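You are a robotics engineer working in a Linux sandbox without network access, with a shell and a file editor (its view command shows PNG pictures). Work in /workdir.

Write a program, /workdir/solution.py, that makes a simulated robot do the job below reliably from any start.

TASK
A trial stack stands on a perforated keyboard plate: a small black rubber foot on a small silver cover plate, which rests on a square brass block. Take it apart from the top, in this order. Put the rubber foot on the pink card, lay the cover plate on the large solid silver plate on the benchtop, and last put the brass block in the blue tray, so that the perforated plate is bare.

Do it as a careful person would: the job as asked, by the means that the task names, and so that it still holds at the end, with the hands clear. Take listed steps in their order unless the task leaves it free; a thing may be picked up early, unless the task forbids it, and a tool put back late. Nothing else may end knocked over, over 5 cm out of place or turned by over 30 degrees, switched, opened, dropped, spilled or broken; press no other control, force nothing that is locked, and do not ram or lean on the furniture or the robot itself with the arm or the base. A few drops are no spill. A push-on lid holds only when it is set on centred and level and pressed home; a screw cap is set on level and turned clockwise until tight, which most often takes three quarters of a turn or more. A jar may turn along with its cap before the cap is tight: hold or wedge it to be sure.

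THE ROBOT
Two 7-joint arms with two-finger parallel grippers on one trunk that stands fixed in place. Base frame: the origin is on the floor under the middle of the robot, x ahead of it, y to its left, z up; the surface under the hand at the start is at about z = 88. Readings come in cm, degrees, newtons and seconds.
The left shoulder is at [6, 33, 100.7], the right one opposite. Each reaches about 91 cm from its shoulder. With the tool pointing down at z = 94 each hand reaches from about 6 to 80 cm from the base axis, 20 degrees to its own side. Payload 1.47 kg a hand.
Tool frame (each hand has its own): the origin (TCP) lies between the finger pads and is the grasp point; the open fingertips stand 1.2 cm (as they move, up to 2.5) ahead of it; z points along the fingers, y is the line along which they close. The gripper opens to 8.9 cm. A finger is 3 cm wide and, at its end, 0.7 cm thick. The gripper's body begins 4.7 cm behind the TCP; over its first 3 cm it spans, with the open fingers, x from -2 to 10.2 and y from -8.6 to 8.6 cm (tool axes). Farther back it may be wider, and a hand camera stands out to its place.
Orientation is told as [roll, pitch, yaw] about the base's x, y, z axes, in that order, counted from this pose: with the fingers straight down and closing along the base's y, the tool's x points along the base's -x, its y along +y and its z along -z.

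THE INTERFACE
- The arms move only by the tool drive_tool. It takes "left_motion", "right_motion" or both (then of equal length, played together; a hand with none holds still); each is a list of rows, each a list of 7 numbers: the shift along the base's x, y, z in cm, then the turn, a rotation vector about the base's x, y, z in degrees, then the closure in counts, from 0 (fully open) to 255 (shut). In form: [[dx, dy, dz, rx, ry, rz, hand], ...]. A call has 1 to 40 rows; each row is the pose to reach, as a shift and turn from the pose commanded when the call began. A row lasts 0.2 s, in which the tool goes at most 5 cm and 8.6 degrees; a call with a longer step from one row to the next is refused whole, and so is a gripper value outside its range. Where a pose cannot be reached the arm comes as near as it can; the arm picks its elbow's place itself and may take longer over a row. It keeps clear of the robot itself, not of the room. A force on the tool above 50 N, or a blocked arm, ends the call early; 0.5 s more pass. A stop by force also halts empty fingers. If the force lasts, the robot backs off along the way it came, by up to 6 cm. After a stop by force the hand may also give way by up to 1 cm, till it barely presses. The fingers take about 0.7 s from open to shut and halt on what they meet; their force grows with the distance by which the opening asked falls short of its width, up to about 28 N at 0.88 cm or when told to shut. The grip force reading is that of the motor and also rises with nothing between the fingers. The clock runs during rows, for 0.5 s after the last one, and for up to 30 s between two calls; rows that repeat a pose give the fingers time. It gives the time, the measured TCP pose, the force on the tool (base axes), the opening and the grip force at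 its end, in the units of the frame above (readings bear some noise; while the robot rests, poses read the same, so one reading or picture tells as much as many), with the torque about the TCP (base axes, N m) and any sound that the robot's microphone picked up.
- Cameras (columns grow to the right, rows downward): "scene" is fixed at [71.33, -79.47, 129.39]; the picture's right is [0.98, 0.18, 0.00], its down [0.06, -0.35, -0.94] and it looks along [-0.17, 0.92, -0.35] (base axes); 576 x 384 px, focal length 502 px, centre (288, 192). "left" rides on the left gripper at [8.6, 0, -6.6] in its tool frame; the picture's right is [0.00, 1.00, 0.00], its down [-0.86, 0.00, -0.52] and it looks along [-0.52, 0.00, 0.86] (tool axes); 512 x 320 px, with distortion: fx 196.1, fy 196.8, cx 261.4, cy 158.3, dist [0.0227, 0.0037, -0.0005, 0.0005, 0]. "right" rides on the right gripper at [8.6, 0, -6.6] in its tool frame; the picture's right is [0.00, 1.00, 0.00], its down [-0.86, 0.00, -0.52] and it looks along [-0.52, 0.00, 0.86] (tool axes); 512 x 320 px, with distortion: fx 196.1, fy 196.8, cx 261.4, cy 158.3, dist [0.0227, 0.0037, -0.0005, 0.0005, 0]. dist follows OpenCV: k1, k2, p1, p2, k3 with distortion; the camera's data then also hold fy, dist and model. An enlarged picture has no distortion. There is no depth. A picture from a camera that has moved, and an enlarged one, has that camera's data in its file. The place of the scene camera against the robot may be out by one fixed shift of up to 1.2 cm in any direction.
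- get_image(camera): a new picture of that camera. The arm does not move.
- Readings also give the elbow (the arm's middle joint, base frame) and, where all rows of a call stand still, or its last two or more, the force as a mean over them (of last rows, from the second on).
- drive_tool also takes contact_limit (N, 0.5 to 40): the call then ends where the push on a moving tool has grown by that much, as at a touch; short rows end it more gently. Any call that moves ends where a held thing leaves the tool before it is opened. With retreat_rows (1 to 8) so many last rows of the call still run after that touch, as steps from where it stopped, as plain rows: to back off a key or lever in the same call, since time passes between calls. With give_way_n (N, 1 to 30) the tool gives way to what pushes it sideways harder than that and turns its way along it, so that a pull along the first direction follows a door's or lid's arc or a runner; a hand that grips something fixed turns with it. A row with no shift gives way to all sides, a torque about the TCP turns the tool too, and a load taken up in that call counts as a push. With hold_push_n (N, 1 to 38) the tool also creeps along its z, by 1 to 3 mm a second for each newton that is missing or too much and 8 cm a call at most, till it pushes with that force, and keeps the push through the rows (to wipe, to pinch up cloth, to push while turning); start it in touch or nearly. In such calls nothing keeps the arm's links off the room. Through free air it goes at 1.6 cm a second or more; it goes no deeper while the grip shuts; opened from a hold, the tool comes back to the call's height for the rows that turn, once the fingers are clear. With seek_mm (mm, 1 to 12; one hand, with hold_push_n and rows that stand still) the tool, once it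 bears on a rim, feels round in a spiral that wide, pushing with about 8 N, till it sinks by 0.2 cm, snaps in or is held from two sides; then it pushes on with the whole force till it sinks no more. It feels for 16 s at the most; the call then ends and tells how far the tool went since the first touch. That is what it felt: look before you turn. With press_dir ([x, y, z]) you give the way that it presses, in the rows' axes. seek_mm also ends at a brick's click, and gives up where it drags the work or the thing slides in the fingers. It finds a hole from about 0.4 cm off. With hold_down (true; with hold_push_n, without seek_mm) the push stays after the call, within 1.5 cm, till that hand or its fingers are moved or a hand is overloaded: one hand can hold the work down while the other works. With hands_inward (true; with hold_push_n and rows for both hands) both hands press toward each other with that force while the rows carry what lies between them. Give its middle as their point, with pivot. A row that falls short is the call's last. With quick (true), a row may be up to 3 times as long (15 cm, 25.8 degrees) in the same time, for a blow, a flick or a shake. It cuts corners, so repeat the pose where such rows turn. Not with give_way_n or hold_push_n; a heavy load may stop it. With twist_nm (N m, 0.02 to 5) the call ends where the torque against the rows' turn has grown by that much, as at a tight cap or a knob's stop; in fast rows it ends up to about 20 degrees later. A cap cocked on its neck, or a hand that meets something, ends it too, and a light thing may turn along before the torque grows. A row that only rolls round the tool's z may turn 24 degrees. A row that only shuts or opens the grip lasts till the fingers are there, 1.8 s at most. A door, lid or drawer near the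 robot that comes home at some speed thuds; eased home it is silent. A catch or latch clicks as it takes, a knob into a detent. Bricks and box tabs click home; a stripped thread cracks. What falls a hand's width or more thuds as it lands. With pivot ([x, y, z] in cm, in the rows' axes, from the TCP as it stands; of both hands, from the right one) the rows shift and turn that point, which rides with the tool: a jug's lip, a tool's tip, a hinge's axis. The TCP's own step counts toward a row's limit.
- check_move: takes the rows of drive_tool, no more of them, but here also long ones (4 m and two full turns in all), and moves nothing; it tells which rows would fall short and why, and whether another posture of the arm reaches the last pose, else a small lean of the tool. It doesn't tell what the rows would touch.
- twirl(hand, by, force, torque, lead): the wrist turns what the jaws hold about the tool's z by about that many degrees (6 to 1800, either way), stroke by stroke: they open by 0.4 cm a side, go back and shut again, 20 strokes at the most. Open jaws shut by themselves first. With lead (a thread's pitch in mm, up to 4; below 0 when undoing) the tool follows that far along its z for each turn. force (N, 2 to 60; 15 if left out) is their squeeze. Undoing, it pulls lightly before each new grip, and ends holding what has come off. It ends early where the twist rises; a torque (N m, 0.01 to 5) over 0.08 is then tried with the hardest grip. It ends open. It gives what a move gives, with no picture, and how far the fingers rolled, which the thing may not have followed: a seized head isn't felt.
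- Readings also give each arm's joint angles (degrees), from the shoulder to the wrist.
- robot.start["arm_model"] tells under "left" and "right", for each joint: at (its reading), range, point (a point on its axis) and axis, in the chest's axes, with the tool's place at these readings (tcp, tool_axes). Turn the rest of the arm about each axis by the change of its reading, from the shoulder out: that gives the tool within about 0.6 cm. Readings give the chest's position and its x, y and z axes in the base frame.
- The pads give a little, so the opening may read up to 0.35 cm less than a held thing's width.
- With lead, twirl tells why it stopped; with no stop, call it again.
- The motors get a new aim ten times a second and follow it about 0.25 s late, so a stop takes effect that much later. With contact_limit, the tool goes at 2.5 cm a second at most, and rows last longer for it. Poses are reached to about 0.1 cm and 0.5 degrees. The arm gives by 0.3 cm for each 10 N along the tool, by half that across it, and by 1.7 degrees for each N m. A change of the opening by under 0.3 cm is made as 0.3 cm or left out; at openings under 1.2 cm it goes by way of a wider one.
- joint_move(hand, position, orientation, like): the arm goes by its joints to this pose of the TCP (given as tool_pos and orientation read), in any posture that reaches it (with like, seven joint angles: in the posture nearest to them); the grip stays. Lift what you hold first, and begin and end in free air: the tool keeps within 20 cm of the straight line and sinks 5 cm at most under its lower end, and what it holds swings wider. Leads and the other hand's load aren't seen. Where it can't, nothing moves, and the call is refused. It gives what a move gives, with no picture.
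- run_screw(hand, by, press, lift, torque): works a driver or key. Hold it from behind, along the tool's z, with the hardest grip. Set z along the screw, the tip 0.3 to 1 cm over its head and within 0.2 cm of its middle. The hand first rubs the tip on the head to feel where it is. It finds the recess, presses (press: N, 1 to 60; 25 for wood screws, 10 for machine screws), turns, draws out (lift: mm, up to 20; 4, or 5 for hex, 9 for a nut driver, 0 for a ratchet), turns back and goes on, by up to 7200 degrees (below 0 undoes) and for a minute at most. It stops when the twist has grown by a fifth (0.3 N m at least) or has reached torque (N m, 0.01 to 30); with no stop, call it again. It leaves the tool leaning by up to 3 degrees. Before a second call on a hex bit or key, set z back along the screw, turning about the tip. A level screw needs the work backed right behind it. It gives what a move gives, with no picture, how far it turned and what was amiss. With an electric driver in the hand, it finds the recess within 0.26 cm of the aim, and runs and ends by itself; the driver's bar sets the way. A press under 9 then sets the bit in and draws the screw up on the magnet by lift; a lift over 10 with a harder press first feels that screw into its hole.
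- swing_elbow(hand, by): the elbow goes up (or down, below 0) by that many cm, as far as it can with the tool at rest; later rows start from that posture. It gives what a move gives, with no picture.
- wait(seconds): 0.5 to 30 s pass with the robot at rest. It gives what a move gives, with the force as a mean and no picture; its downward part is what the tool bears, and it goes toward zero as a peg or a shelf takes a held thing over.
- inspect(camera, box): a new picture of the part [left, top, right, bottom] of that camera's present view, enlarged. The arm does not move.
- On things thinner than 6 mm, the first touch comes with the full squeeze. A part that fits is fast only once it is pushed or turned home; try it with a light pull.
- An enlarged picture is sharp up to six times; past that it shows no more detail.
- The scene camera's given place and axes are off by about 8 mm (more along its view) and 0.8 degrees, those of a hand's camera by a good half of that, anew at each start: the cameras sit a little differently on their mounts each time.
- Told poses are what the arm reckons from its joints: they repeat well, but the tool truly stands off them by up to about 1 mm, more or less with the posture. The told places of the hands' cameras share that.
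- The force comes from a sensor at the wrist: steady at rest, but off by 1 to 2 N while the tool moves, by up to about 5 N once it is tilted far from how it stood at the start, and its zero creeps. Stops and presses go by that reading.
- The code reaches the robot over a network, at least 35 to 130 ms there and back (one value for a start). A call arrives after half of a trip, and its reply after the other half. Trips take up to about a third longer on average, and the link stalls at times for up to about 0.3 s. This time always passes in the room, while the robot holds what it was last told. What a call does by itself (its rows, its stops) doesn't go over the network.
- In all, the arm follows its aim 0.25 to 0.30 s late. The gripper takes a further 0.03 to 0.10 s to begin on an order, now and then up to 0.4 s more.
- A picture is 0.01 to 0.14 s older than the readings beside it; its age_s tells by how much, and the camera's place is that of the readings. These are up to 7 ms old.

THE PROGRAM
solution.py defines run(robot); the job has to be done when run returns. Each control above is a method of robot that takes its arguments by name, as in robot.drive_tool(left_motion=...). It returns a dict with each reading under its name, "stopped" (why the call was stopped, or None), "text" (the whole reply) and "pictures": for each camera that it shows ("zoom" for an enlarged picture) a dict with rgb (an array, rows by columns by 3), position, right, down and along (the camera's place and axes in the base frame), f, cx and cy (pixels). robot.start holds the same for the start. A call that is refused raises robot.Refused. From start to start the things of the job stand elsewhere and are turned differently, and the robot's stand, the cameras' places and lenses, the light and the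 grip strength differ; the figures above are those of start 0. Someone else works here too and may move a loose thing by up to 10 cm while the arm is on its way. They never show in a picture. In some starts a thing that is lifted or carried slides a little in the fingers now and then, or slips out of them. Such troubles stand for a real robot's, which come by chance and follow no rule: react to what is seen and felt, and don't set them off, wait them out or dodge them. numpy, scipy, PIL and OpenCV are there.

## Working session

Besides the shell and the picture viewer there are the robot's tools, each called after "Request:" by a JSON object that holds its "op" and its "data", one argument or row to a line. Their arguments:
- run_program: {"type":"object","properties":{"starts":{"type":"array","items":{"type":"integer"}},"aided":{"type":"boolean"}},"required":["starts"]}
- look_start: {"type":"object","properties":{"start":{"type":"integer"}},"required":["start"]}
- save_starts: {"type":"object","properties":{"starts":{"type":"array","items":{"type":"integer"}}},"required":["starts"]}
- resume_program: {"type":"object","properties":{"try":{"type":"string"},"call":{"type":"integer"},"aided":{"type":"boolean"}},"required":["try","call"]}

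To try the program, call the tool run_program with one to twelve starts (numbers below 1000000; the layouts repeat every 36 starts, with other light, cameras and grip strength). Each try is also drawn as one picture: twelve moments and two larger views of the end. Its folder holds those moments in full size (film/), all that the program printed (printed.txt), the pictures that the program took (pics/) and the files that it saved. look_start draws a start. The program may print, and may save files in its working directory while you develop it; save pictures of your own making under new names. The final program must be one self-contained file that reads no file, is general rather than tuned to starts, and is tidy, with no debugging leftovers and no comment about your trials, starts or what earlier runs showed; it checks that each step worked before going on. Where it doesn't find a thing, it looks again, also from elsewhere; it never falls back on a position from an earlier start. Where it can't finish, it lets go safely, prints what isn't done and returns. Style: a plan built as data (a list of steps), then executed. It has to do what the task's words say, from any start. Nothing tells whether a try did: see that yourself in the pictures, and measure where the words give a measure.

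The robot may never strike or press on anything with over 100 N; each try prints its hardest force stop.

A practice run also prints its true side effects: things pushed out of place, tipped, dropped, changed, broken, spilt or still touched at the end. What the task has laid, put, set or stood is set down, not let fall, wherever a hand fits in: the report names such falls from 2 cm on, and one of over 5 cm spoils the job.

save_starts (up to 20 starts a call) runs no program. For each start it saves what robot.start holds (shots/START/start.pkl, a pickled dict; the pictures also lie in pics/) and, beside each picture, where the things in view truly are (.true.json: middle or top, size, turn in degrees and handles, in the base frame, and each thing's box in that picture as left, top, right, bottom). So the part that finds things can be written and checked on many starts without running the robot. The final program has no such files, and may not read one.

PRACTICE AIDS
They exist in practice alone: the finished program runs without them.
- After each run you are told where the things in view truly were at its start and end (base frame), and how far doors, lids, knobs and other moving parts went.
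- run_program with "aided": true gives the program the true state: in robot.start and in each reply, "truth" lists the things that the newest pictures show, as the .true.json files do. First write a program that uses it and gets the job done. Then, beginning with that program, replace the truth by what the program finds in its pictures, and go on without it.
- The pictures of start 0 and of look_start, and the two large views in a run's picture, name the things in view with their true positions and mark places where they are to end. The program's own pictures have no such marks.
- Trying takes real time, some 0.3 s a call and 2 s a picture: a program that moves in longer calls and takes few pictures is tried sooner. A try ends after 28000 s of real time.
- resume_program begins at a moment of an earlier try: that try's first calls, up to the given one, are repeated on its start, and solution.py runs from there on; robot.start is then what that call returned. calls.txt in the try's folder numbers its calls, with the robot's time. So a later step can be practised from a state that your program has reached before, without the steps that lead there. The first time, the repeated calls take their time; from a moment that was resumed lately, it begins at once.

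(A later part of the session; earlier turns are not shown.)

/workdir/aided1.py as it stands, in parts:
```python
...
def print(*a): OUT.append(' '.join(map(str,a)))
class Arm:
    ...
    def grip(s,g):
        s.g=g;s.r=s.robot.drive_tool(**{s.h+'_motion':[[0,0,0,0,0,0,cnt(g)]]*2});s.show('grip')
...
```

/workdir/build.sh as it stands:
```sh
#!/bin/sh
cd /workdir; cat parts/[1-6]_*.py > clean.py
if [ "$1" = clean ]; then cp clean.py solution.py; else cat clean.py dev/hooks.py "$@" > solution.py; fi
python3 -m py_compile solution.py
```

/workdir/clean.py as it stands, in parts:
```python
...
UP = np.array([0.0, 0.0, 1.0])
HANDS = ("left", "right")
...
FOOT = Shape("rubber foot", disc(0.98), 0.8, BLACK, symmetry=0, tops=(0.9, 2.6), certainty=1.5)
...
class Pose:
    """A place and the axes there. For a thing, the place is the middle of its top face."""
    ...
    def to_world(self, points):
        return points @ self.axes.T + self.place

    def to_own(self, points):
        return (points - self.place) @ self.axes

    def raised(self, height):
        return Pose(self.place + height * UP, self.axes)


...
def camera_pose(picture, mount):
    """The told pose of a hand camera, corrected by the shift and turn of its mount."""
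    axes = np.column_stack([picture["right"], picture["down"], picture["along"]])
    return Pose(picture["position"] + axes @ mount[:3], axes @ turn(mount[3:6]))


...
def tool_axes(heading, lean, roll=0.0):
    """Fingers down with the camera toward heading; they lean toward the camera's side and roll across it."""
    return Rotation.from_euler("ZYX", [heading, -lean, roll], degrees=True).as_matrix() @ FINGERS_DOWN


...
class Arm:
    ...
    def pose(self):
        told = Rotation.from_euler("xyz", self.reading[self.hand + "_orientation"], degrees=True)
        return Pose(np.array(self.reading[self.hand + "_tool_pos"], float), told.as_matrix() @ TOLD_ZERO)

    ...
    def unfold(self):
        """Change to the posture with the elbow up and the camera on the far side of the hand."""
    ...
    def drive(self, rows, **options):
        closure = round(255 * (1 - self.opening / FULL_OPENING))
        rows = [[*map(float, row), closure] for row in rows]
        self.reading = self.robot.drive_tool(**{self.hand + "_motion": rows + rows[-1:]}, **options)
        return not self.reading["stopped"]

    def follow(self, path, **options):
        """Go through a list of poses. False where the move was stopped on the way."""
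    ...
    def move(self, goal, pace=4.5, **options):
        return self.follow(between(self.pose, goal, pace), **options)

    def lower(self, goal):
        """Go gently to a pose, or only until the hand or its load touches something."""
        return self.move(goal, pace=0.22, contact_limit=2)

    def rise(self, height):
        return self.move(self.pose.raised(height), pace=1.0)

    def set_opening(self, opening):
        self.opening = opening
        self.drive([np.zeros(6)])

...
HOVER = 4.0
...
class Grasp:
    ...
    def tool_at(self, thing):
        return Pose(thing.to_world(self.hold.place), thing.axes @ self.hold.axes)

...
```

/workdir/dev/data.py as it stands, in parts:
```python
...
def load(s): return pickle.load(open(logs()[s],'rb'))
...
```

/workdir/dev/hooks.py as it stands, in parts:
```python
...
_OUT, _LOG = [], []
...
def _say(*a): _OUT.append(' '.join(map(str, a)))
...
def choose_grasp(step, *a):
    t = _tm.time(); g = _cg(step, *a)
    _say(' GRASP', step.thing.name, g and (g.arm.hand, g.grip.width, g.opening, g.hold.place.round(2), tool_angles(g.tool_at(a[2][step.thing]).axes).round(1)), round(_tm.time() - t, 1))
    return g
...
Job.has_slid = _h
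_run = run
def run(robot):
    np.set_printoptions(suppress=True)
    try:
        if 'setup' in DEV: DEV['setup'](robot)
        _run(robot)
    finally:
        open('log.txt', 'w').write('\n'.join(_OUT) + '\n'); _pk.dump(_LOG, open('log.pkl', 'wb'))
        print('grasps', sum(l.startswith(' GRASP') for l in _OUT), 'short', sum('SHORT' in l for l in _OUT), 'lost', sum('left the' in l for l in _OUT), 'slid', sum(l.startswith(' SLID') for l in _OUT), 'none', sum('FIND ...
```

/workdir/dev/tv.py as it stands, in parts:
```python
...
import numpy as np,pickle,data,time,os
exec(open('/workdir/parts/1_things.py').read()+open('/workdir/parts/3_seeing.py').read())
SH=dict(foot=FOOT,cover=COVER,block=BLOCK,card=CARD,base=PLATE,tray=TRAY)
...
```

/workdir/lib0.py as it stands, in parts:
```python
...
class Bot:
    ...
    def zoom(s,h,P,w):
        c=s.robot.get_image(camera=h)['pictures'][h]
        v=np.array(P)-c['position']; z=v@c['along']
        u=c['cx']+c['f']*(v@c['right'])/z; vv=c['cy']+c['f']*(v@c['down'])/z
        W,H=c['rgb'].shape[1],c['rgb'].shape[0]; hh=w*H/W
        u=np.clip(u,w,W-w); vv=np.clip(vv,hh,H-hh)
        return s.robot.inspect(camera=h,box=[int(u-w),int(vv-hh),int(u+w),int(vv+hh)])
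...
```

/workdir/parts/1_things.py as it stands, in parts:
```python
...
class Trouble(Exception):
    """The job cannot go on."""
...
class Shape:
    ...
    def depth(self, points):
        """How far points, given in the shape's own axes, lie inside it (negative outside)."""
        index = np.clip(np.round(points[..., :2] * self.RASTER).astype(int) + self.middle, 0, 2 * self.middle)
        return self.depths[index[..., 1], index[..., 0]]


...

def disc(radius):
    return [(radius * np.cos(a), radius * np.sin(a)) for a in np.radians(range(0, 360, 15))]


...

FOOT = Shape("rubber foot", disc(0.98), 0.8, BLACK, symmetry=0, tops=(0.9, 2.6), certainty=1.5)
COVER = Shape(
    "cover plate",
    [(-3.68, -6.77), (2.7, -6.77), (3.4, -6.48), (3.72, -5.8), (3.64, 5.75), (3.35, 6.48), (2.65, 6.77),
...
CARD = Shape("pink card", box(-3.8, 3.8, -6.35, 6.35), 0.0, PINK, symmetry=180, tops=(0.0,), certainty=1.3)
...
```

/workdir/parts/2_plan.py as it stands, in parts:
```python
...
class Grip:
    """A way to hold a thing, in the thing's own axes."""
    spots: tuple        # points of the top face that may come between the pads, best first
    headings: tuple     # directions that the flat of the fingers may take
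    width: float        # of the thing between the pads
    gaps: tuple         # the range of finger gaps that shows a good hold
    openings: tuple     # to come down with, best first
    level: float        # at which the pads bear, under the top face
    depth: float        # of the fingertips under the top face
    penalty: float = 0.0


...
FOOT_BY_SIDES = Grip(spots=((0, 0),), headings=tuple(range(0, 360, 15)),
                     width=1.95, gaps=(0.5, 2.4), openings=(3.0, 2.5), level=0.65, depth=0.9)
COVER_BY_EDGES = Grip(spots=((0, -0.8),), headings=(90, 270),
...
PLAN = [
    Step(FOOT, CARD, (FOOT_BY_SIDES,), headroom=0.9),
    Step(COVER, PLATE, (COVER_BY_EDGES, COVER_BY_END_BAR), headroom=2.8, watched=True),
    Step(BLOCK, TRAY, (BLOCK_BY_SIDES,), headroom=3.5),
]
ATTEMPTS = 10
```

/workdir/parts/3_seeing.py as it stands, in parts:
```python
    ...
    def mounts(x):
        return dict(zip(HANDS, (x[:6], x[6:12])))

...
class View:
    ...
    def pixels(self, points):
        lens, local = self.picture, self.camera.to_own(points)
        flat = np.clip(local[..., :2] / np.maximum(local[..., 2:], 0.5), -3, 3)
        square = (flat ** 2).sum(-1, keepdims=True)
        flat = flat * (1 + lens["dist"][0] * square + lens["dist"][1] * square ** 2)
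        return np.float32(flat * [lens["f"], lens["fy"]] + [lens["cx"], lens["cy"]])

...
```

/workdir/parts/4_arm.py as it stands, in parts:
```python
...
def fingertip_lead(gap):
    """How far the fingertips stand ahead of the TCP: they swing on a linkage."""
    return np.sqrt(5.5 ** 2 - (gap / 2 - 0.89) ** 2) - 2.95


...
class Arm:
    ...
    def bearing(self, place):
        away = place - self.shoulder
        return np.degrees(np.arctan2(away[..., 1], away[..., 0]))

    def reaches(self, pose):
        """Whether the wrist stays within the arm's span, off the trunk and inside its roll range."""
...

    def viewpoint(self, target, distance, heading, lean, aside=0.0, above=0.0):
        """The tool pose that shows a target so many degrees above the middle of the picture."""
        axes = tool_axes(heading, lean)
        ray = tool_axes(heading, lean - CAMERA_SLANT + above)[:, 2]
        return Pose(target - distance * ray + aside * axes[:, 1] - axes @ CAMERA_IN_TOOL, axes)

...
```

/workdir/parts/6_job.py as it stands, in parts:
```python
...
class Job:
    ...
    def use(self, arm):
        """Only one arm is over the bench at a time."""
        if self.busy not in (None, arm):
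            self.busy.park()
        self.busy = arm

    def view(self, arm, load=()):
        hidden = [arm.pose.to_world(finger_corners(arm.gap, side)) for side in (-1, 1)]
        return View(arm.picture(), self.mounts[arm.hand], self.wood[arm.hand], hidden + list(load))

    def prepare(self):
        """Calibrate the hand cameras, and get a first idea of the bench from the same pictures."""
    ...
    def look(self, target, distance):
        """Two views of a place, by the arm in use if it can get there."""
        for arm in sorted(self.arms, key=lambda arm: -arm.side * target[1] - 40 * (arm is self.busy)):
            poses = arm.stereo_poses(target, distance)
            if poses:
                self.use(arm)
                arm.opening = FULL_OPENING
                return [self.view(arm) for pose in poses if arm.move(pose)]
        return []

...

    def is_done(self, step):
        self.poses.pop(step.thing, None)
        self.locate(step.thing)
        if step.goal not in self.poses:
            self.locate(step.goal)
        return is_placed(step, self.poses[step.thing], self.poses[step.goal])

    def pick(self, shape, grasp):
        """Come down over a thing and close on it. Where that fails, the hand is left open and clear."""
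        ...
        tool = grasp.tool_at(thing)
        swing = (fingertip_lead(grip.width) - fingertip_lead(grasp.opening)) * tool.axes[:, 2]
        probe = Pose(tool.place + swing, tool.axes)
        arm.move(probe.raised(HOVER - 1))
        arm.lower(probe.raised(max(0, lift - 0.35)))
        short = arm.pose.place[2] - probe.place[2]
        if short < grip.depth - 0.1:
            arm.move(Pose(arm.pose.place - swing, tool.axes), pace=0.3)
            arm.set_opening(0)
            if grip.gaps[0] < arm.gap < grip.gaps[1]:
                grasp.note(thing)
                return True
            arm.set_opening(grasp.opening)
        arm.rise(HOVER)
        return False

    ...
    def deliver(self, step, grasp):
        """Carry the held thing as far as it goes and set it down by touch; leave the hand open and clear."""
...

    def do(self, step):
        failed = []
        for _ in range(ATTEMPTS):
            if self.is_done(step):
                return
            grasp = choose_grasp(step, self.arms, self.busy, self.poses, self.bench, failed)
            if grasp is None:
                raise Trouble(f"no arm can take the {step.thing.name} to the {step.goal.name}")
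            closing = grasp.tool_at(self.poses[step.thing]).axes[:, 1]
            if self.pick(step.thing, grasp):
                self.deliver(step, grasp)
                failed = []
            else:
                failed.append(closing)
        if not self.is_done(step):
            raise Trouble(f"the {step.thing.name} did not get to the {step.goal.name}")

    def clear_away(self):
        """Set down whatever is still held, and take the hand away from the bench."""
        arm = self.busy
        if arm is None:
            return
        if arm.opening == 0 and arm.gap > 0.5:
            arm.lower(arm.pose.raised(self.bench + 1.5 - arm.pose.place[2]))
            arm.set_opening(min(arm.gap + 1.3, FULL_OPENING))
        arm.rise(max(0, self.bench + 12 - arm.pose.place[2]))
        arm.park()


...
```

```bash
cd /workdir && cat > dev/x_roll2.py <<'E'

import pickle
def run(robot):
    np.set_printoptions(suppress=True, precision=2)
    arms = [Arm(robot, h) for h in HANDS]
    for a in arms: a.unfold()
    out = []
    def truth(name):
        for cam in ('left', 'scene', 'right'):
            T = [t for t in robot.get_image(camera=cam)['truth'] if t['name'] == name and 'centre' in t]
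            if T: return T[0]
    a = arms[0]
    c = np.array(truth('rubber foot')['centre']); card = np.array(truth('index card')['centre'])
    ax = tool_axes(-90, 12); tool = Pose(np.r_[c[:2], 89.85] - .5 * tool_axes(-90, 0)[:, 0] - ax @ [-1.5, 0, 2.55], ax)
    a.opening = 3; a.move(tool.raised(5)); a.move(tool.raised(1.5)); a.lower(tool); a.set_opening(0); a.rise(1.5)
    a.move(Pose(a.pose.place + (card - c) * [1, 1, 0], ax), 2); a.lower(a.pose.raised(-4)); a.set_opening(3.2); a.rise(4)
    def tools(point, heading, spot):
        def tool(lean, shift=0):
            axes = tool_axes(heading, lean); pose = Pose(point + shift - axes @ spot, axes)
            low = min(pose.to_world(np.array([x, 0, 2.55]))[2] for x in (-1.5, 1.5))
            return pose.raised(max(0, 87.9 - low))
        return tool
    def take(tool, l0, shut):
        a.opening = 3.0
        a.move(tool(l0).raised(5)); a.move(tool(l0).raised(1.5)); a.lower(tool(l0)); a.set_opening(shut)
    def invert(c):
        tool = tools(np.r_[c[:2], 88.25], -50, (-1.25, 0, 2.3))
        take(tool, 60, 0); a.rise(1.5); a.move(tool(-20).raised(1.5)); a.lower(tool(-20)); a.set_opening(3.2); a.rise(4)
    rng = np.random.default_rng(int(robot.start['pictures']['scene']['rgb'].sum()))
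    def roll(c, mode, l0, l1, shut, push, spot):
        point = np.r_[c[:2] + rng.normal(0, .1, 2), 88.7]; tool = tools(point, -50, spot); f = tool_axes(-50, 0)[:, 0]
        take(tool, l0, shut)
        g0, f1 = a.gap, a.reading['left_gripper_force']
        a.rise(1.5); a.move(tool(l1).raised(1.5)); T = [truth("rubber foot")["tilt"]]
        a.lower(tool(l1)); p = a.pose; Z = [p.to_world(np.array(spot))[2]]
        if mode == 'pos':
            a.follow([Pose(p.place + x * f - (z + push) * UP, p.axes) for x, z in zip(np.linspace(.1, 1.4, 12), np.linspace(.05, .5, 12))])
        elif mode == 'force':
            a.drive([np.r_[x * f, 0, 0, 0] for x in np.linspace(0, 1.6, 20)], hold_push_n=push)
        else:
            a.drive([np.r_[x * f, 0, 0, 0] for x in np.linspace(0, .5, 10)], hold_push_n=push)
            T.append(truth("rubber foot")["tilt"]); q = a.pose.to_world(np.array(spot)); Z.append(q[2])
            tool = tools(q, -50, spot)
            a.follow([tool(l) for l in np.linspace(l1, 50, 14)[1:]])
            T.append(truth("rubber foot")["tilt"]); a.rise(.7); a.move(tool(0).raised(.7)); a.lower(tool(0).raised(-.5))
        T.append(truth("rubber foot")["tilt"]); F2 = a.reading['left_force']; Z.append(a.pose.to_world(np.array(spot))[2])
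        a.set_opening(3.2); a.rise(4); t = truth("rubber foot")
        out.append(f"{mode} {l0} {l1} shut {shut} push {push}: gap {g0} grip {f1} z {np.array(Z)} tilt {T} -> {t['tilt']} F {F2} at {t['centre'][:2]} card {truth('index card')['centre'][:2]}")
        return t
    try:
        t = truth('rubber foot'); f = tool_axes(-50, 0)[:, 0]
        for where, *v in VARIANTS:
            c = np.array(t['centre']); home = card + ([-9, 0, 0] if where == 'bench' else 0)
            if np.linalg.norm(c - home) > 2.2:
                ax = tool_axes(0, 0); tool = Pose(np.r_[c[:2], 90.5], ax)
                a.opening = 3; a.move(tool.raised(4)); a.move(tool.raised(1.5)); a.lower(tool); a.set_opening(0); a.rise(1)
                a.move(Pose(a.pose.place + (home - c) * [1, 1, 0] - 1.5 * f, ax), 2); a.lower(a.pose.raised(-1.2)); a.set_opening(3.2); a.rise(4); t = truth('rubber foot')
            for _ in range(2):
                if t['tilt'] < 150: invert(np.array(t['centre'])); t = truth('rubber foot')
            out.append(f"{where} from tilt {t['tilt']}")
            t = roll(np.array(t['centre']), *v)
    finally:
        open('log.txt', 'w').write('\n'.join(out) + '\n')
A = (-1.0, 0, 2.05)
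VARIANTS = [(w, m, 58, -2, s, p, A) for w in ('card', 'bench') for m, s, p in (('pos', 1.6, .1), ('force', 1.6, 5), ('ratchet', 1.6, 6), ('force', 0, 12))]
E
./build.sh; cat clean.py dev/x_roll2.py > solution.py
```

```text
(no output)
```

Request:
{"op": "run_program", "data": {
  "starts": [0],
  "aided": true
}}

```text
start 0: the program ran to its end; ended at 364 s after 218 calls; force stops 0; side effects: spare foot tipped; picture: runs/018_start0/film.png
truly, at the start (base frame, cm): rubber foot middle [71.5, 9.4, 90.4], turned -90.0 degrees; index card middle [53.5, 13.0, 88.0], turned -90.0 degrees; arrow key cover plate middle [71.5, 9.3, 89.9], turned -90.0 degrees; short base plate middle [80.7, -8.6, 88.1], turned -91.0 degrees; brass case foot middle [71.5, 9.2, 89.0], turned -90.0 degrees; finished parts tray top [47.7, -11.4, 88.3], turned -143.0 degrees; finished parts tray middle [47.7, -11.4, 89.0], turned -143.0 degrees; red test key middle [65.0, -33.6, 91.5], slid to -0.0 (shut 0.0, open 0.4); yellow test key middle [65.0, -36.0, 91.5], slid to -0.0 (shut 0.0, open 0.4); divider strip middle [75.0, 24.3, 88.1], turned -91.0 degrees; key tester middle [68.0, -38.0, 89.4], turned -90.0 degrees; number-pad switch plate middle [80.0, 9.4, 88.1], turned -89.0 degrees
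truly, at the end (base frame, cm): rubber foot middle [45.7, 10.9, 88.4], turned 175.0 degrees; index card middle [55.6, 11.0, 88.0], turned -90.0 degrees; arrow key cover plate middle [71.5, 9.3, 89.8], turned -90.0 degrees; short base plate middle [80.7, -8.6, 88.1], turned -91.0 degrees; brass case foot middle [71.5, 9.2, 89.0], turned -90.0 degrees; finished parts tray top [47.7, -11.4, 88.3], turned -143.0 degrees; finished parts tray middle [47.7, -11.4, 89.0], turned -143.0 degrees; number-pad switch plate middle [80.0, 9.4, 88.1], turned -89.0 degrees; divider strip middle [75.0, 24.3, 88.1], turned -91.0 degrees; yellow test key middle [65.0, -36.0, 91.5], slid to -0.0 (shut 0.0, open 0.4); red test key middle [65.0, -33.6, 91.5], slid to -0.0 (shut 0.0, open 0.4); key tester middle [68.0, -38.0, 89.4], turned -90.0 degrees
truly, parts that move: red test key slides from 0 (shut) to 4 (open) mm: -0 at the start, -0 to -0 on the way, -0 at the end; yellow test key slides from 0 (shut) to 4 (open) mm: -0 at the start, -0 to -0 on the way, -0 at the end
```

```bash
cd /workdir && cat runs/018_start0/log.txt
```

```text
card from tilt 180
pos 58 -2 shut 1.6 push 0.1: gap 1.92 grip 6.5 z [88.93 88.72] tilt [120, 87] -> 180 F [-1.6, 1.7, 6.6] at [54.3, 11.9] card [54.1, 12.5]
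card from tilt 180
force 58 -2 shut 1.6 push 5: gap 1.92 grip 6.3 z [89.05 88.58] tilt [120, 58] -> 0 F [-1.5, 1.5, 4.7] at [55.9, 10.3] card [54.5, 12.2]
card from tilt 180
ratchet 58 -2 shut 1.6 push 6: gap 1.92 grip 7.0 z [89.05 88.84 88.69] tilt [120, 94, 127, 76] -> 180 F [-0.1, -0.1, 0.2] at [52.5, 14.1] card [54.7, 11.9]
card from tilt 180
force 58 -2 shut 0 push 12: gap 1.84 grip 27.8 z [89.13 89.13] tilt [120, 113] -> 180 F [-3.9, 2.8, 13.3] at [53.0, 13.9] card [55.6, 11.0]
bench from tilt 180
pos 58 -2 shut 1.6 push 0.1: gap 1.92 grip 7.3 z [89.11 88.56] tilt [120, 47] -> 0 F [-1.0, 1.4, 2.5] at [44.7, 13.0] card [55.6, 11.0]
bench from tilt 180
force 58 -2 shut 1.6 push 5: gap 1.92 grip 6.5 z [89.02 88.57] tilt [120, 58] -> 0 F [-2.3, 2.7, 5.7] at [46.9, 10.5] card [55.6, 11.0]
bench from tilt 180
ratchet 58 -2 shut 1.6 push 6: gap 1.92 grip 6.4 z [88.98 88.73 88.48] tilt [120, 94, 102, 52] -> 0 F [0.0, 0.2, 0.3] at [44.9, 12.0] card [55.6, 11.0]
bench from tilt 180
force 58 -2 shut 0 push 12: gap 1.8 grip 27.5 z [89.  88.8] tilt [120, 90] -> 180 F [-4.9, 5.5, 10.6] at [45.7, 10.9] card [55.6, 11.0]
```

```bash
cd /workdir && python3 -c "
import pickle,glob,cv2,numpy as np
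ims=[]
for f in sorted(glob.glob('runs/*/shots.pkl')):
    S=pickle.load(open(f,'rb'));print(f,len(S),[(s[0],s[2]['tilt']) for s in S if s[1]=='oblique'][::3])
    for s in S:
        if s[1]=='oblique':
            z=s[4];im=cv2.resize(z['rgb'][...,::-1],(256,160),interpolation=cv2.INTER_AREA).copy();cv2.putText(im,f[5:15]+' %s'%s[2]['tilt'],(3,13),0,.45,(0,255,0));ims.append(im)
print(len(ims),z['rgb'].shape,{k:v for k,v in z.items() if k!='rgb'})
ims=ims[:48]
while len(ims)%6: ims.append(0*ims[0])
cv2.imwrite('v/a.png',np.vstack([np.hstack(ims[i:i+6]) for i in range(0,len(ims),6)]))
"
```

```text
runs/012_start0/shots.pkl 10 [('upright', 0), ('side1', 180)]
runs/012_start6/shots.pkl 10 [('upright', 0), ('side1', 180)]
runs/013_start0/shots.pkl 35 [('upright', 0), ('side1', 180), ('n0 H-50', 180), ('n1 H-20', 180), ('n2 H-80', 180), ('n3 H-50', 180), ('n4 H-35', 180)]
runs/013_start2/shots.pkl 35 [('upright', 16), ('side1', 16), ('n0 H-50', 95), ('n1 H-50', 134), ('n2 H-80', 180), ('n3 H-50', 180), ('n4 H-35', 180)]
runs/013_start5/shots.pkl 35 [('upright', 16), ('side1', 0), ('n0 H-50', 0), ('n1 H-20', 0), ('n2 H-80', 0), ('n3 H-50', 0), ('n4 H-35', 0)]
runs/015_start0/shots.pkl 0 []
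runs/015_start6/shots.pkl 0 []
75 (320, 512, 3) {'position': array([71.17, -7.96, 99.37]), 'right': array([-0.5184, -0.8551, -0.0055]), 'down': array([-0.6949,  0.4175,  0.5855]), 'along': array([-0.4984,  0.3074, -0.8106]), 'f': 1183.3, 'cx': 225.2, 'cy': 98.8, 'age_s': 0.096}
```

View /workdir/v/a.png

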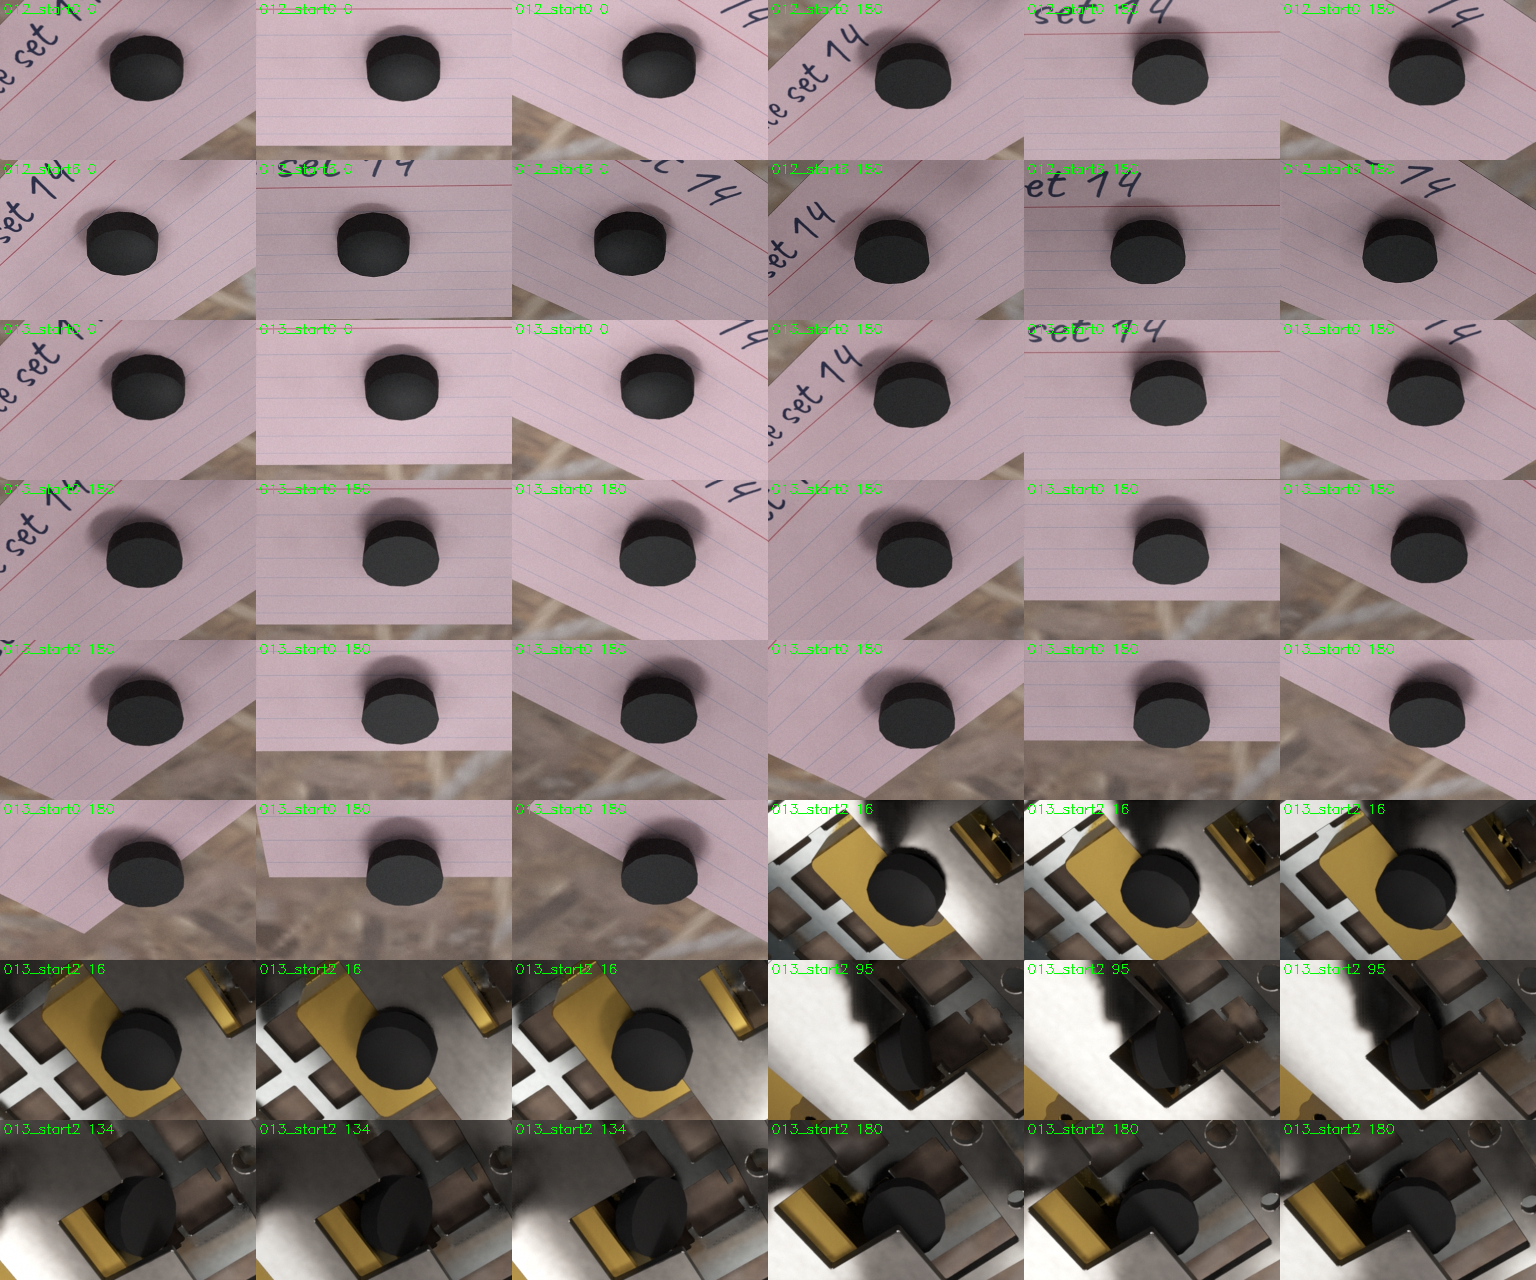

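```bash
cd /workdir && cat > dev/taper.py <<'E'
import sys,pickle,glob;sys.path.insert(0,'/workdir')
from clean import *
np.set_printoptions(suppress=True,precision=3)
def taper(zoom, mount, top):
    camera = camera_pose(zoom, mount)
    red = cv2.GaussianBlur(np.float32(zoom["rgb"][..., 0]), (0, 0), 1.5)
    centre = np.array([zoom["cx"], zoom["cy"]])
    local = camera.to_own(top - FOOT.thickness / 2 * UP)
    middle, scale = centre + zoom["f"] * local[:2] / local[2], zoom["f"] / local[2]
    spokes = np.float32(middle + scale * np.arange(0.4, 1.7, 0.01)[:, None] * np.array([(np.cos(a), np.sin(a)) for a in np.radians(range(0, 360, 4))])[:, None])
    levels = np.log(cv2.remap(red, spokes, None, cv2.INTER_LINEAR, borderMode=cv2.BORDER_REPLICATE) + 30)
    edge = spokes[np.arange(len(spokes)), gaussian_filter1d(levels, 1.5, axis=1, order=1).argmax(1)]
    rays = np.column_stack([(edge - centre) / zoom["f"], np.ones(len(edge))]) @ camera.axes.T
    shares = np.linspace(0, 1, 21)[:, None]
    def misses(x):
        heights = top[2] - FOOT.thickness + shares * x[4]
        points = camera.place[:2] + rays[:, :2] * ((heights - camera.place[2]) / rays[:, 2])[..., None]
        return (np.linalg.norm(points - x[:2], axis=-1) - x[2] - shares * x[3]).min(0)
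    r = least_squares(misses, [*top[:2], 1, 0, 0.8], loss="cauchy", f_scale=0.02)
    return r.x, (np.abs(r.fun) < 0.04).mean()
if __name__=='__main__':
  rng=np.random.default_rng(0)
  for f in sorted(glob.glob('runs/*/shots.pkl')):
    for s in pickle.load(open(f,'rb')):
        if s[1]=='oblique' and s[2]['centre'][2]<88.6:
            top=np.r_[s[2]['centre'][:2],88.8]
            x,e=taper(s[4],np.zeros(6),top);x2,e2=taper(s[4],np.zeros(6),np.r_[x[:2],88.8]+rng.normal(0,.1,3))
            print(f[5:15],s[2]['tilt'],x[:2]-top[:2],x[2:],round(e,2),x2[2:],round(e2,2))
E
python3 dev/taper.py
```

```text
012_start0 0 [-0.118 -0.592] [ 0.924 -0.037  0.546] 0.73 [ 0.923 -0.05   0.537] 1.0
012_start0 0 [ 0.365 -0.448] [ 0.922 -0.037  0.557] 0.8 [ 0.921 -0.043  0.551] 1.0
012_start0 0 [ 0.613 -0.039] [ 0.931 -0.191  1.485] 0.64 [ 0.93  -0.047  0.553] 1.0
012_start0 180 [-0.238 -0.404] [0.9   0.044 0.571] 0.98 [0.902 0.043 0.564] 1.0
012_start0 180 [ 0.241 -0.41 ] [0.893 0.048 0.574] 1.0 [0.907 0.048 0.575] 0.99
012_start0 180 [ 0.486 -0.157] [0.898 0.048 0.577] 0.91 [0.898 0.049 0.582] 0.89
012_start6 0 [-0.033  0.319] [ 0.931 -0.051  0.564] 1.0 [ 0.934 -0.052  0.562] 1.0
012_start6 0 [-0.226  0.249] [ 0.933 -0.048  0.564] 1.0 [ 0.929 -0.048  0.56 ] 1.0
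012_start6 0 [-0.266  0.069] [ 0.932 -0.051  0.566] 1.0 [ 0.936 -0.046  0.57 ] 1.0
012_start6 180 [-0.191  0.453] [0.904 0.046 0.587] 1.0 [0.901 0.05  0.583] 1.0
012_start6 180 [-0.473  0.15 ] [0.908 0.047 0.577] 0.97 [0.91  0.045 0.578] 1.0
012_start6 180 [-0.474 -0.161] [0.902 0.051 0.594] 0.92 [0.898 0.048 0.595] 0.97
013_start0 0 [-0.105 -0.597] [ 0.921 -0.036  0.552] 0.74 [ 0.917 -0.045  0.543] 1.0
013_start0 0 [ 0.358 -0.453] [ 0.925 -0.039  0.554] 0.79 [ 0.913 -0.046  0.541] 1.0
013_start0 0 [ 0.617 -0.036] [ 0.931 -0.183  1.493] 0.66 [ 0.922 -0.049  0.544] 1.0
013_start0 180 [-0.205 -0.395] [0.889 0.053 0.579] 0.98 [0.87  0.052 0.57 ] 1.0
013_start0 180 [ 0.24  -0.401] [0.895 0.049 0.572] 1.0 [0.897 0.044 0.569] 0.97
013_start0 180 [ 0.525 -0.118] [0.879 0.059 0.598] 0.91 [0.876 0.057 0.587] 0.87
013_start0 180 [-0.207 -0.394] [0.9   0.041 0.563] 1.0 [0.895 0.042 0.563] 1.0
013_start0 180 [ 0.208 -0.405] [0.894 0.047 0.576] 1.0 [0.903 0.046 0.575] 1.0
013_start0 180 [ 0.496 -0.142] [0.892 0.051 0.589] 0.91 [0.878 0.05  0.573] 0.93
013_start0 180 [-0.174 -0.442] [0.902 0.042 0.563] 1.0 [0.903 0.042 0.569] 1.0
013_start0 180 [ 0.282 -0.455] [0.894 0.046 0.578] 1.0 [0.888 0.046 0.574] 1.0
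013_start0 180 [ 0.6   -0.149] [0.879 0.062 0.601] 0.88 [0.88  0.052 0.588] 0.92
013_start0 180 [-0.197 -0.436] [0.892 0.046 0.578] 1.0 [0.878 0.046 0.562] 1.0
013_start0 180 [ 0.268 -0.418] [0.887 0.056 0.579] 1.0 [0.882 0.052 0.57 ] 1.0
013_start0 180 [ 0.558 -0.148] [0.887 0.053 0.589] 0.94 [0.884 0.053 0.587] 0.92
013_start0 180 [-0.255 -0.441] [0.901 0.042 0.569] 1.0 [0.909 0.046 0.573] 1.0
013_start0 180 [ 0.208 -0.467] [0.896 0.044 0.577] 1.0 [0.894 0.043 0.569] 1.0
013_start0 180 [ 0.472 -0.199] [0.895 0.048 0.574] 0.92 [0.88  0.047 0.567] 0.93
013_start0 180 [-0.192 -0.465] [0.901 0.044 0.566] 1.0 [0.905 0.043 0.57 ] 1.0
013_start0 180 [ 0.283 -0.469] [0.892 0.051 0.577] 1.0 [0.882 0.051 0.572] 1.0
013_start0 180 [ 0.54  -0.156] [0.898 0.044 0.577] 0.93 [0.909 0.046 0.58 ] 0.92
013_start5 0 [-0.282  0.286] [ 1.01  -0.044  0.586] 1.0 [ 1.003 -0.043  0.581] 1.0
013_start5 0 [-0.225  0.282] [ 1.004 -0.043  0.585] 1.0 [ 0.999 -0.047  0.586] 1.0
013_start5 0 [-0.265  0.254] [ 1.003 -0.048  0.61 ] 0.93 [ 0.998 -0.047  0.609] 1.0
013_start5 0 [-0.295  0.286] [ 1.006 -0.053  0.624] 1.0 [ 1.012 -0.052  0.621] 1.0
013_start5 0 [-0.283  0.288] [ 1.005 -0.053  0.631] 1.0 [ 1.006 -0.055  0.626] 1.0
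013_start5 0 [-0.275  0.283] [ 1.009 -0.046  0.607] 1.0 [ 1.001 -0.049  0.597] 1.0
013_start5 0 [-0.252  0.353] [ 1.011 -0.053  0.62 ] 1.0 [ 1.002 -0.051  0.612] 1.0
013_start5 0 [-0.287  0.329] [ 1.016 -0.046  0.596] 1.0 [ 1.015 -0.049  0.602] 1.0
013_start5 0 [-0.331  0.244] [ 1.016 -0.051  0.606] 1.0 [ 1.023 -0.051  0.608] 1.0
```

```bash
cd /workdir && python3 - <<'E'
def sub(f, a, b):
    s=open(f).read(); assert s.count(a)==1,(f,a,s.count(a)); open(f,'w').write(s.replace(a,b))
sub('parts/2_plan.py','''    penalty: float = 0.0
''','''    closed: float = 0.0 # the opening asked for while holding
    penalty: float = 0.0
''')
sub('parts/2_plan.py','gaps=(0.5, 2.4), openings=(3.0, 2.5), level=0.65, depth=0.9)','gaps=(1.72, 2.4), openings=(3.0, 2.5), level=0.65, depth=0.9, closed=1.6)')
open('parts/3_seeing.py','a').write('''def foot_taper(zoom, mount, top):
    """By how much the foot's radius grows from its lower to its upper rim, in an enlarged slanting view.

    The foot is a cone, widest at its base: the result is negative where it stands the right way up.
    None where the picture shows no such cone.
    """
    camera, centre = camera_pose(zoom, mount), np.array([zoom["cx"], zoom["cy"]])
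    x, y, distance = camera.to_own(top - FOOT.thickness / 2 * UP)
    spokes = np.array(disc(1, 4))[:, None] * np.arange(0.4, 1.7, 0.01)[:, None]
    spokes = np.float32(centre + zoom["f"] / distance * (spokes + [x, y]))
    red = cv2.GaussianBlur(np.float32(zoom["rgb"][..., 0]), (0, 0), 1.5)
    levels = np.log(cv2.remap(red, spokes, None, cv2.INTER_LINEAR, borderMode=cv2.BORDER_REPLICATE) + 30)
    edge = spokes[np.arange(len(spokes)), gaussian_filter1d(levels, 1.5, axis=1, order=1).argmax(1)]
    rays = np.column_stack([(edge - centre) / zoom["f"], np.ones(len(edge))]) @ camera.axes.T
    shares = np.linspace(0, 1, 21)[:, None]
    heights = top[2] - FOOT.thickness + shares * FOOT_FLANK
    points = camera.place[:2] + rays[:, :2] * ((heights - camera.place[2]) / rays[:, 2])[..., None]
    fit = least_squares(lambda x: (np.linalg.norm(points - x[:2], axis=-1) - x[2] - shares * x[3]).min(0),
                        [*top[:2], FOOT.radius, 0], loss="cauchy", f_scale=0.02)
    return fit.x[3] if (np.abs(fit.fun) < 0.04).mean() > 0.8 else None


''')
sub('parts/1_things.py','''def disc(radius):
    return [(radius * np.cos(a), radius * np.sin(a)) for a in np.radians(range(0, 360, 15))]''','''def disc(radius, step=15):
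    return [(radius * np.cos(a), radius * np.sin(a)) for a in np.radians(range(0, 360, step))]''')
sub('parts/1_things.py','''certainty=1.5)
''','''certainty=1.5)
FOOT_FLANK = 0.58       # the height of its conical side, under the domed top
''')
sub('parts/4_arm.py','''    def viewpoint(self''','''    def close_up(self, pixel):
        box = np.int32(np.r_[pixel - [42, 26], pixel + [43, 27]]).tolist()
        return self.robot.inspect(camera=self.hand, box=box)["pictures"]["zoom"]

    def viewpoint(self''')
sub('parts/6_job.py','''            arm.set_opening(0)
''','''            arm.set_opening(grip.closed)
''')
sub('parts/6_job.py','arm.opening == 0 and arm.gap > 0.5','arm.gap > arm.opening + 0.15')
sub('parts/6_job.py','''        for arm in sorted(self.arms, key=lambda arm: -arm.side * target[1] - 40 * (arm is self.busy)):
''','''        for arm in self.arms_for(target):
''')
sub('parts/6_job.py','''    def view(self, arm''','''    def arms_for(self, place):
        """Both arms, the one in use first unless the place is far over on the other side."""
        return sorted(self.arms, key=lambda arm: -arm.side * place[1] - 40 * (arm is self.busy))

    def view(self, arm''')
s=open('parts/6_job.py').read()
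i=s.index('    def do(self'); j=s.index('    def clear_away')
s=s[:i]+'''    def foot_is_upside_down(self):
        """Judge the foot on its card from a slant, and from other sides where that is unclear."""
        top = np.r_[self.poses[FOOT].place[:2], self.bench + FOOT.thickness]
        for arm in self.arms_for(top):
            poses = [arm.viewpoint(top, 19, arm.bearing(top) + arm.side * off, lean, above=-25)
                     for lean in (5, 15, 25) for off in (0, 50, -50)]
            for pose in [pose for pose in poses if arm.reaches(pose)][:3]:
                self.use(arm)
                if arm.move(pose):
                    taper = foot_taper(arm.close_up(self.view(arm).pixels(top)), self.mounts[arm.hand], top)
                    if taper is not None and abs(taper) > 0.02:
                        return taper > 0
        return False

    def turn_foot_over(self):
        """Pinch the foot lightly from a slant, stand it on its rim, and roll it on until it drops upright."""
        pivot = np.r_[self.poses[FOOT].place[:2], self.bench + FOOT.thickness - 0.1]
        pad_corner = np.array([-0.9, 0, fingertip_lead(FOOT_BY_SIDES.width) - 0.35])
        for arm, off in itertools.product(self.arms_for(pivot), (45, 20, 70, -45)):
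            heading = arm.bearing(pivot) - arm.side * off
            slanting, upright = (Pose(pivot - axes @ pad_corner, axes) for axes in (tool_axes(heading, 58), tool_axes(heading, 0)))
            if arm.reaches(slanting) and arm.reaches(upright.raised(HOVER)):
                break
        else:
            raise Trouble("the rubber foot lies upside down where no arm can turn it")
        self.use(arm)
        arm.opening = FOOT_BY_SIDES.openings[0]
        if arm.move(slanting.raised(HOVER + 1), pace=3) and arm.move(slanting.raised(1.5)):
            arm.lower(slanting)
            arm.set_opening(FOOT_BY_SIDES.closed)
            if arm.gap > FOOT_BY_SIDES.gaps[0] and arm.rise(1.2) and arm.move(upright.raised(1.2)):
                arm.lower(upright)
                arm.drive([np.r_[way * upright.axes[:, 0], 0, 0, 0] for way in np.linspace(0, 1.7, 20)], hold_push_n=5)
            arm.set_opening(FOOT_BY_SIDES.openings[0])
        arm.rise(HOVER)

    def do(self, step):
        failed = []
        for attempt in range(ATTEMPTS + 1):
            arrived = self.has_arrived(step)
            upside_down = arrived and step.thing is FOOT and self.foot_is_upside_down()
            if arrived and not upside_down:
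                return
            if attempt == ATTEMPTS:
                raise Trouble(f"the {step.thing.name} did not come to rest properly on the {step.goal.name}")
            if upside_down and step.goal.depth(self.poses[step.goal].to_own(self.poses[FOOT].place)) > 2.8:
                self.turn_foot_over()
                continue
            grasp = choose_grasp(step, self.arms, self.busy, self.poses, self.bench, failed)
            if grasp is None:
                raise Trouble(f"no arm can take the {step.thing.name} to the {step.goal.name}")
            closing = grasp.tool_at(self.poses[step.thing]).axes[:, 1]
            if self.pick(step.thing, grasp):
                self.deliver(step, grasp)
                failed = []
            else:
                failed.append(closing)

'''+s[j:]
s=s.replace('def is_done','def has_arrived')
open('parts/6_job.py','w').write(s)
sub('parts/2_plan.py','ATTEMPTS = 10','ATTEMPTS = 14')
sub('dev/hooks.py','_run = run\n','''_ft = foot_taper
def foot_taper(*a):
    r = _ft(*a); _say(' TAPER', r); _LOG.append(dict(shape='taper', args=a, views=[], result=r)); return r
_tf = Job.turn_foot_over
def _t(s): _say(' TURN'); _tf(s)
Job.turn_foot_over = _t
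_run = run
''')
sub('dev/hooks.py',"'none', sum(","'turns', sum(l.startswith(' TURN') for l in _OUT), 'none', sum(")
E
cat > dev/x_inv.py <<'E'

# dev: invert the foot on the card several times and let the program's own routine right it
def _run(robot):
    job = Job(robot); job.prepare(); step = PLAN[0]; job.do(step)
    def truth(a):
        return [t for t in robot.get_image(camera=a.hand)['truth'] if t['name'] == 'rubber foot' and 'centre' in t][0]
    for k in range(3):
        a = job.busy; c = job.poses[FOOT].place
        h = a.bearing(c) - a.side * 25
        def tool(lean):
            axes = tool_axes(h, lean); pose = Pose(np.r_[c[:2], 88.25] - axes @ (-1.25, 0, 2.3), axes)
            return pose.raised(max(0, 87.9 - min(pose.to_world(np.array([x, 0, 2.55]))[2] for x in (-1.5, 1.5))))
        a.opening = 3.0; a.move(tool(60).raised(5)); a.move(tool(60).raised(1.5)); a.lower(tool(60)); a.set_opening(0)
        a.rise(1.5); a.move(tool(-20).raised(1.5)); a.lower(tool(-20)); a.set_opening(3.2); a.rise(4)
        t0 = truth(a)['tilt']; n = len(_OUT); _say(' INVERTED', t0)
        try: job.do(step)
        except Trouble as e: print('trouble', e); break
        print(t0, '->', truth(job.busy)['tilt'], 'turns', sum(l.startswith(' TURN') for l in _OUT[n:]), 'grasps', sum(l.startswith(' GRASP') for l in _OUT[n:]), [l[7:13] for l in _OUT[n:] if l.startswith(' TAPER')], job.poses[CARD].place.round(1))
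E
./build.sh dev/x_inv.py
```

```text
(no output)
```

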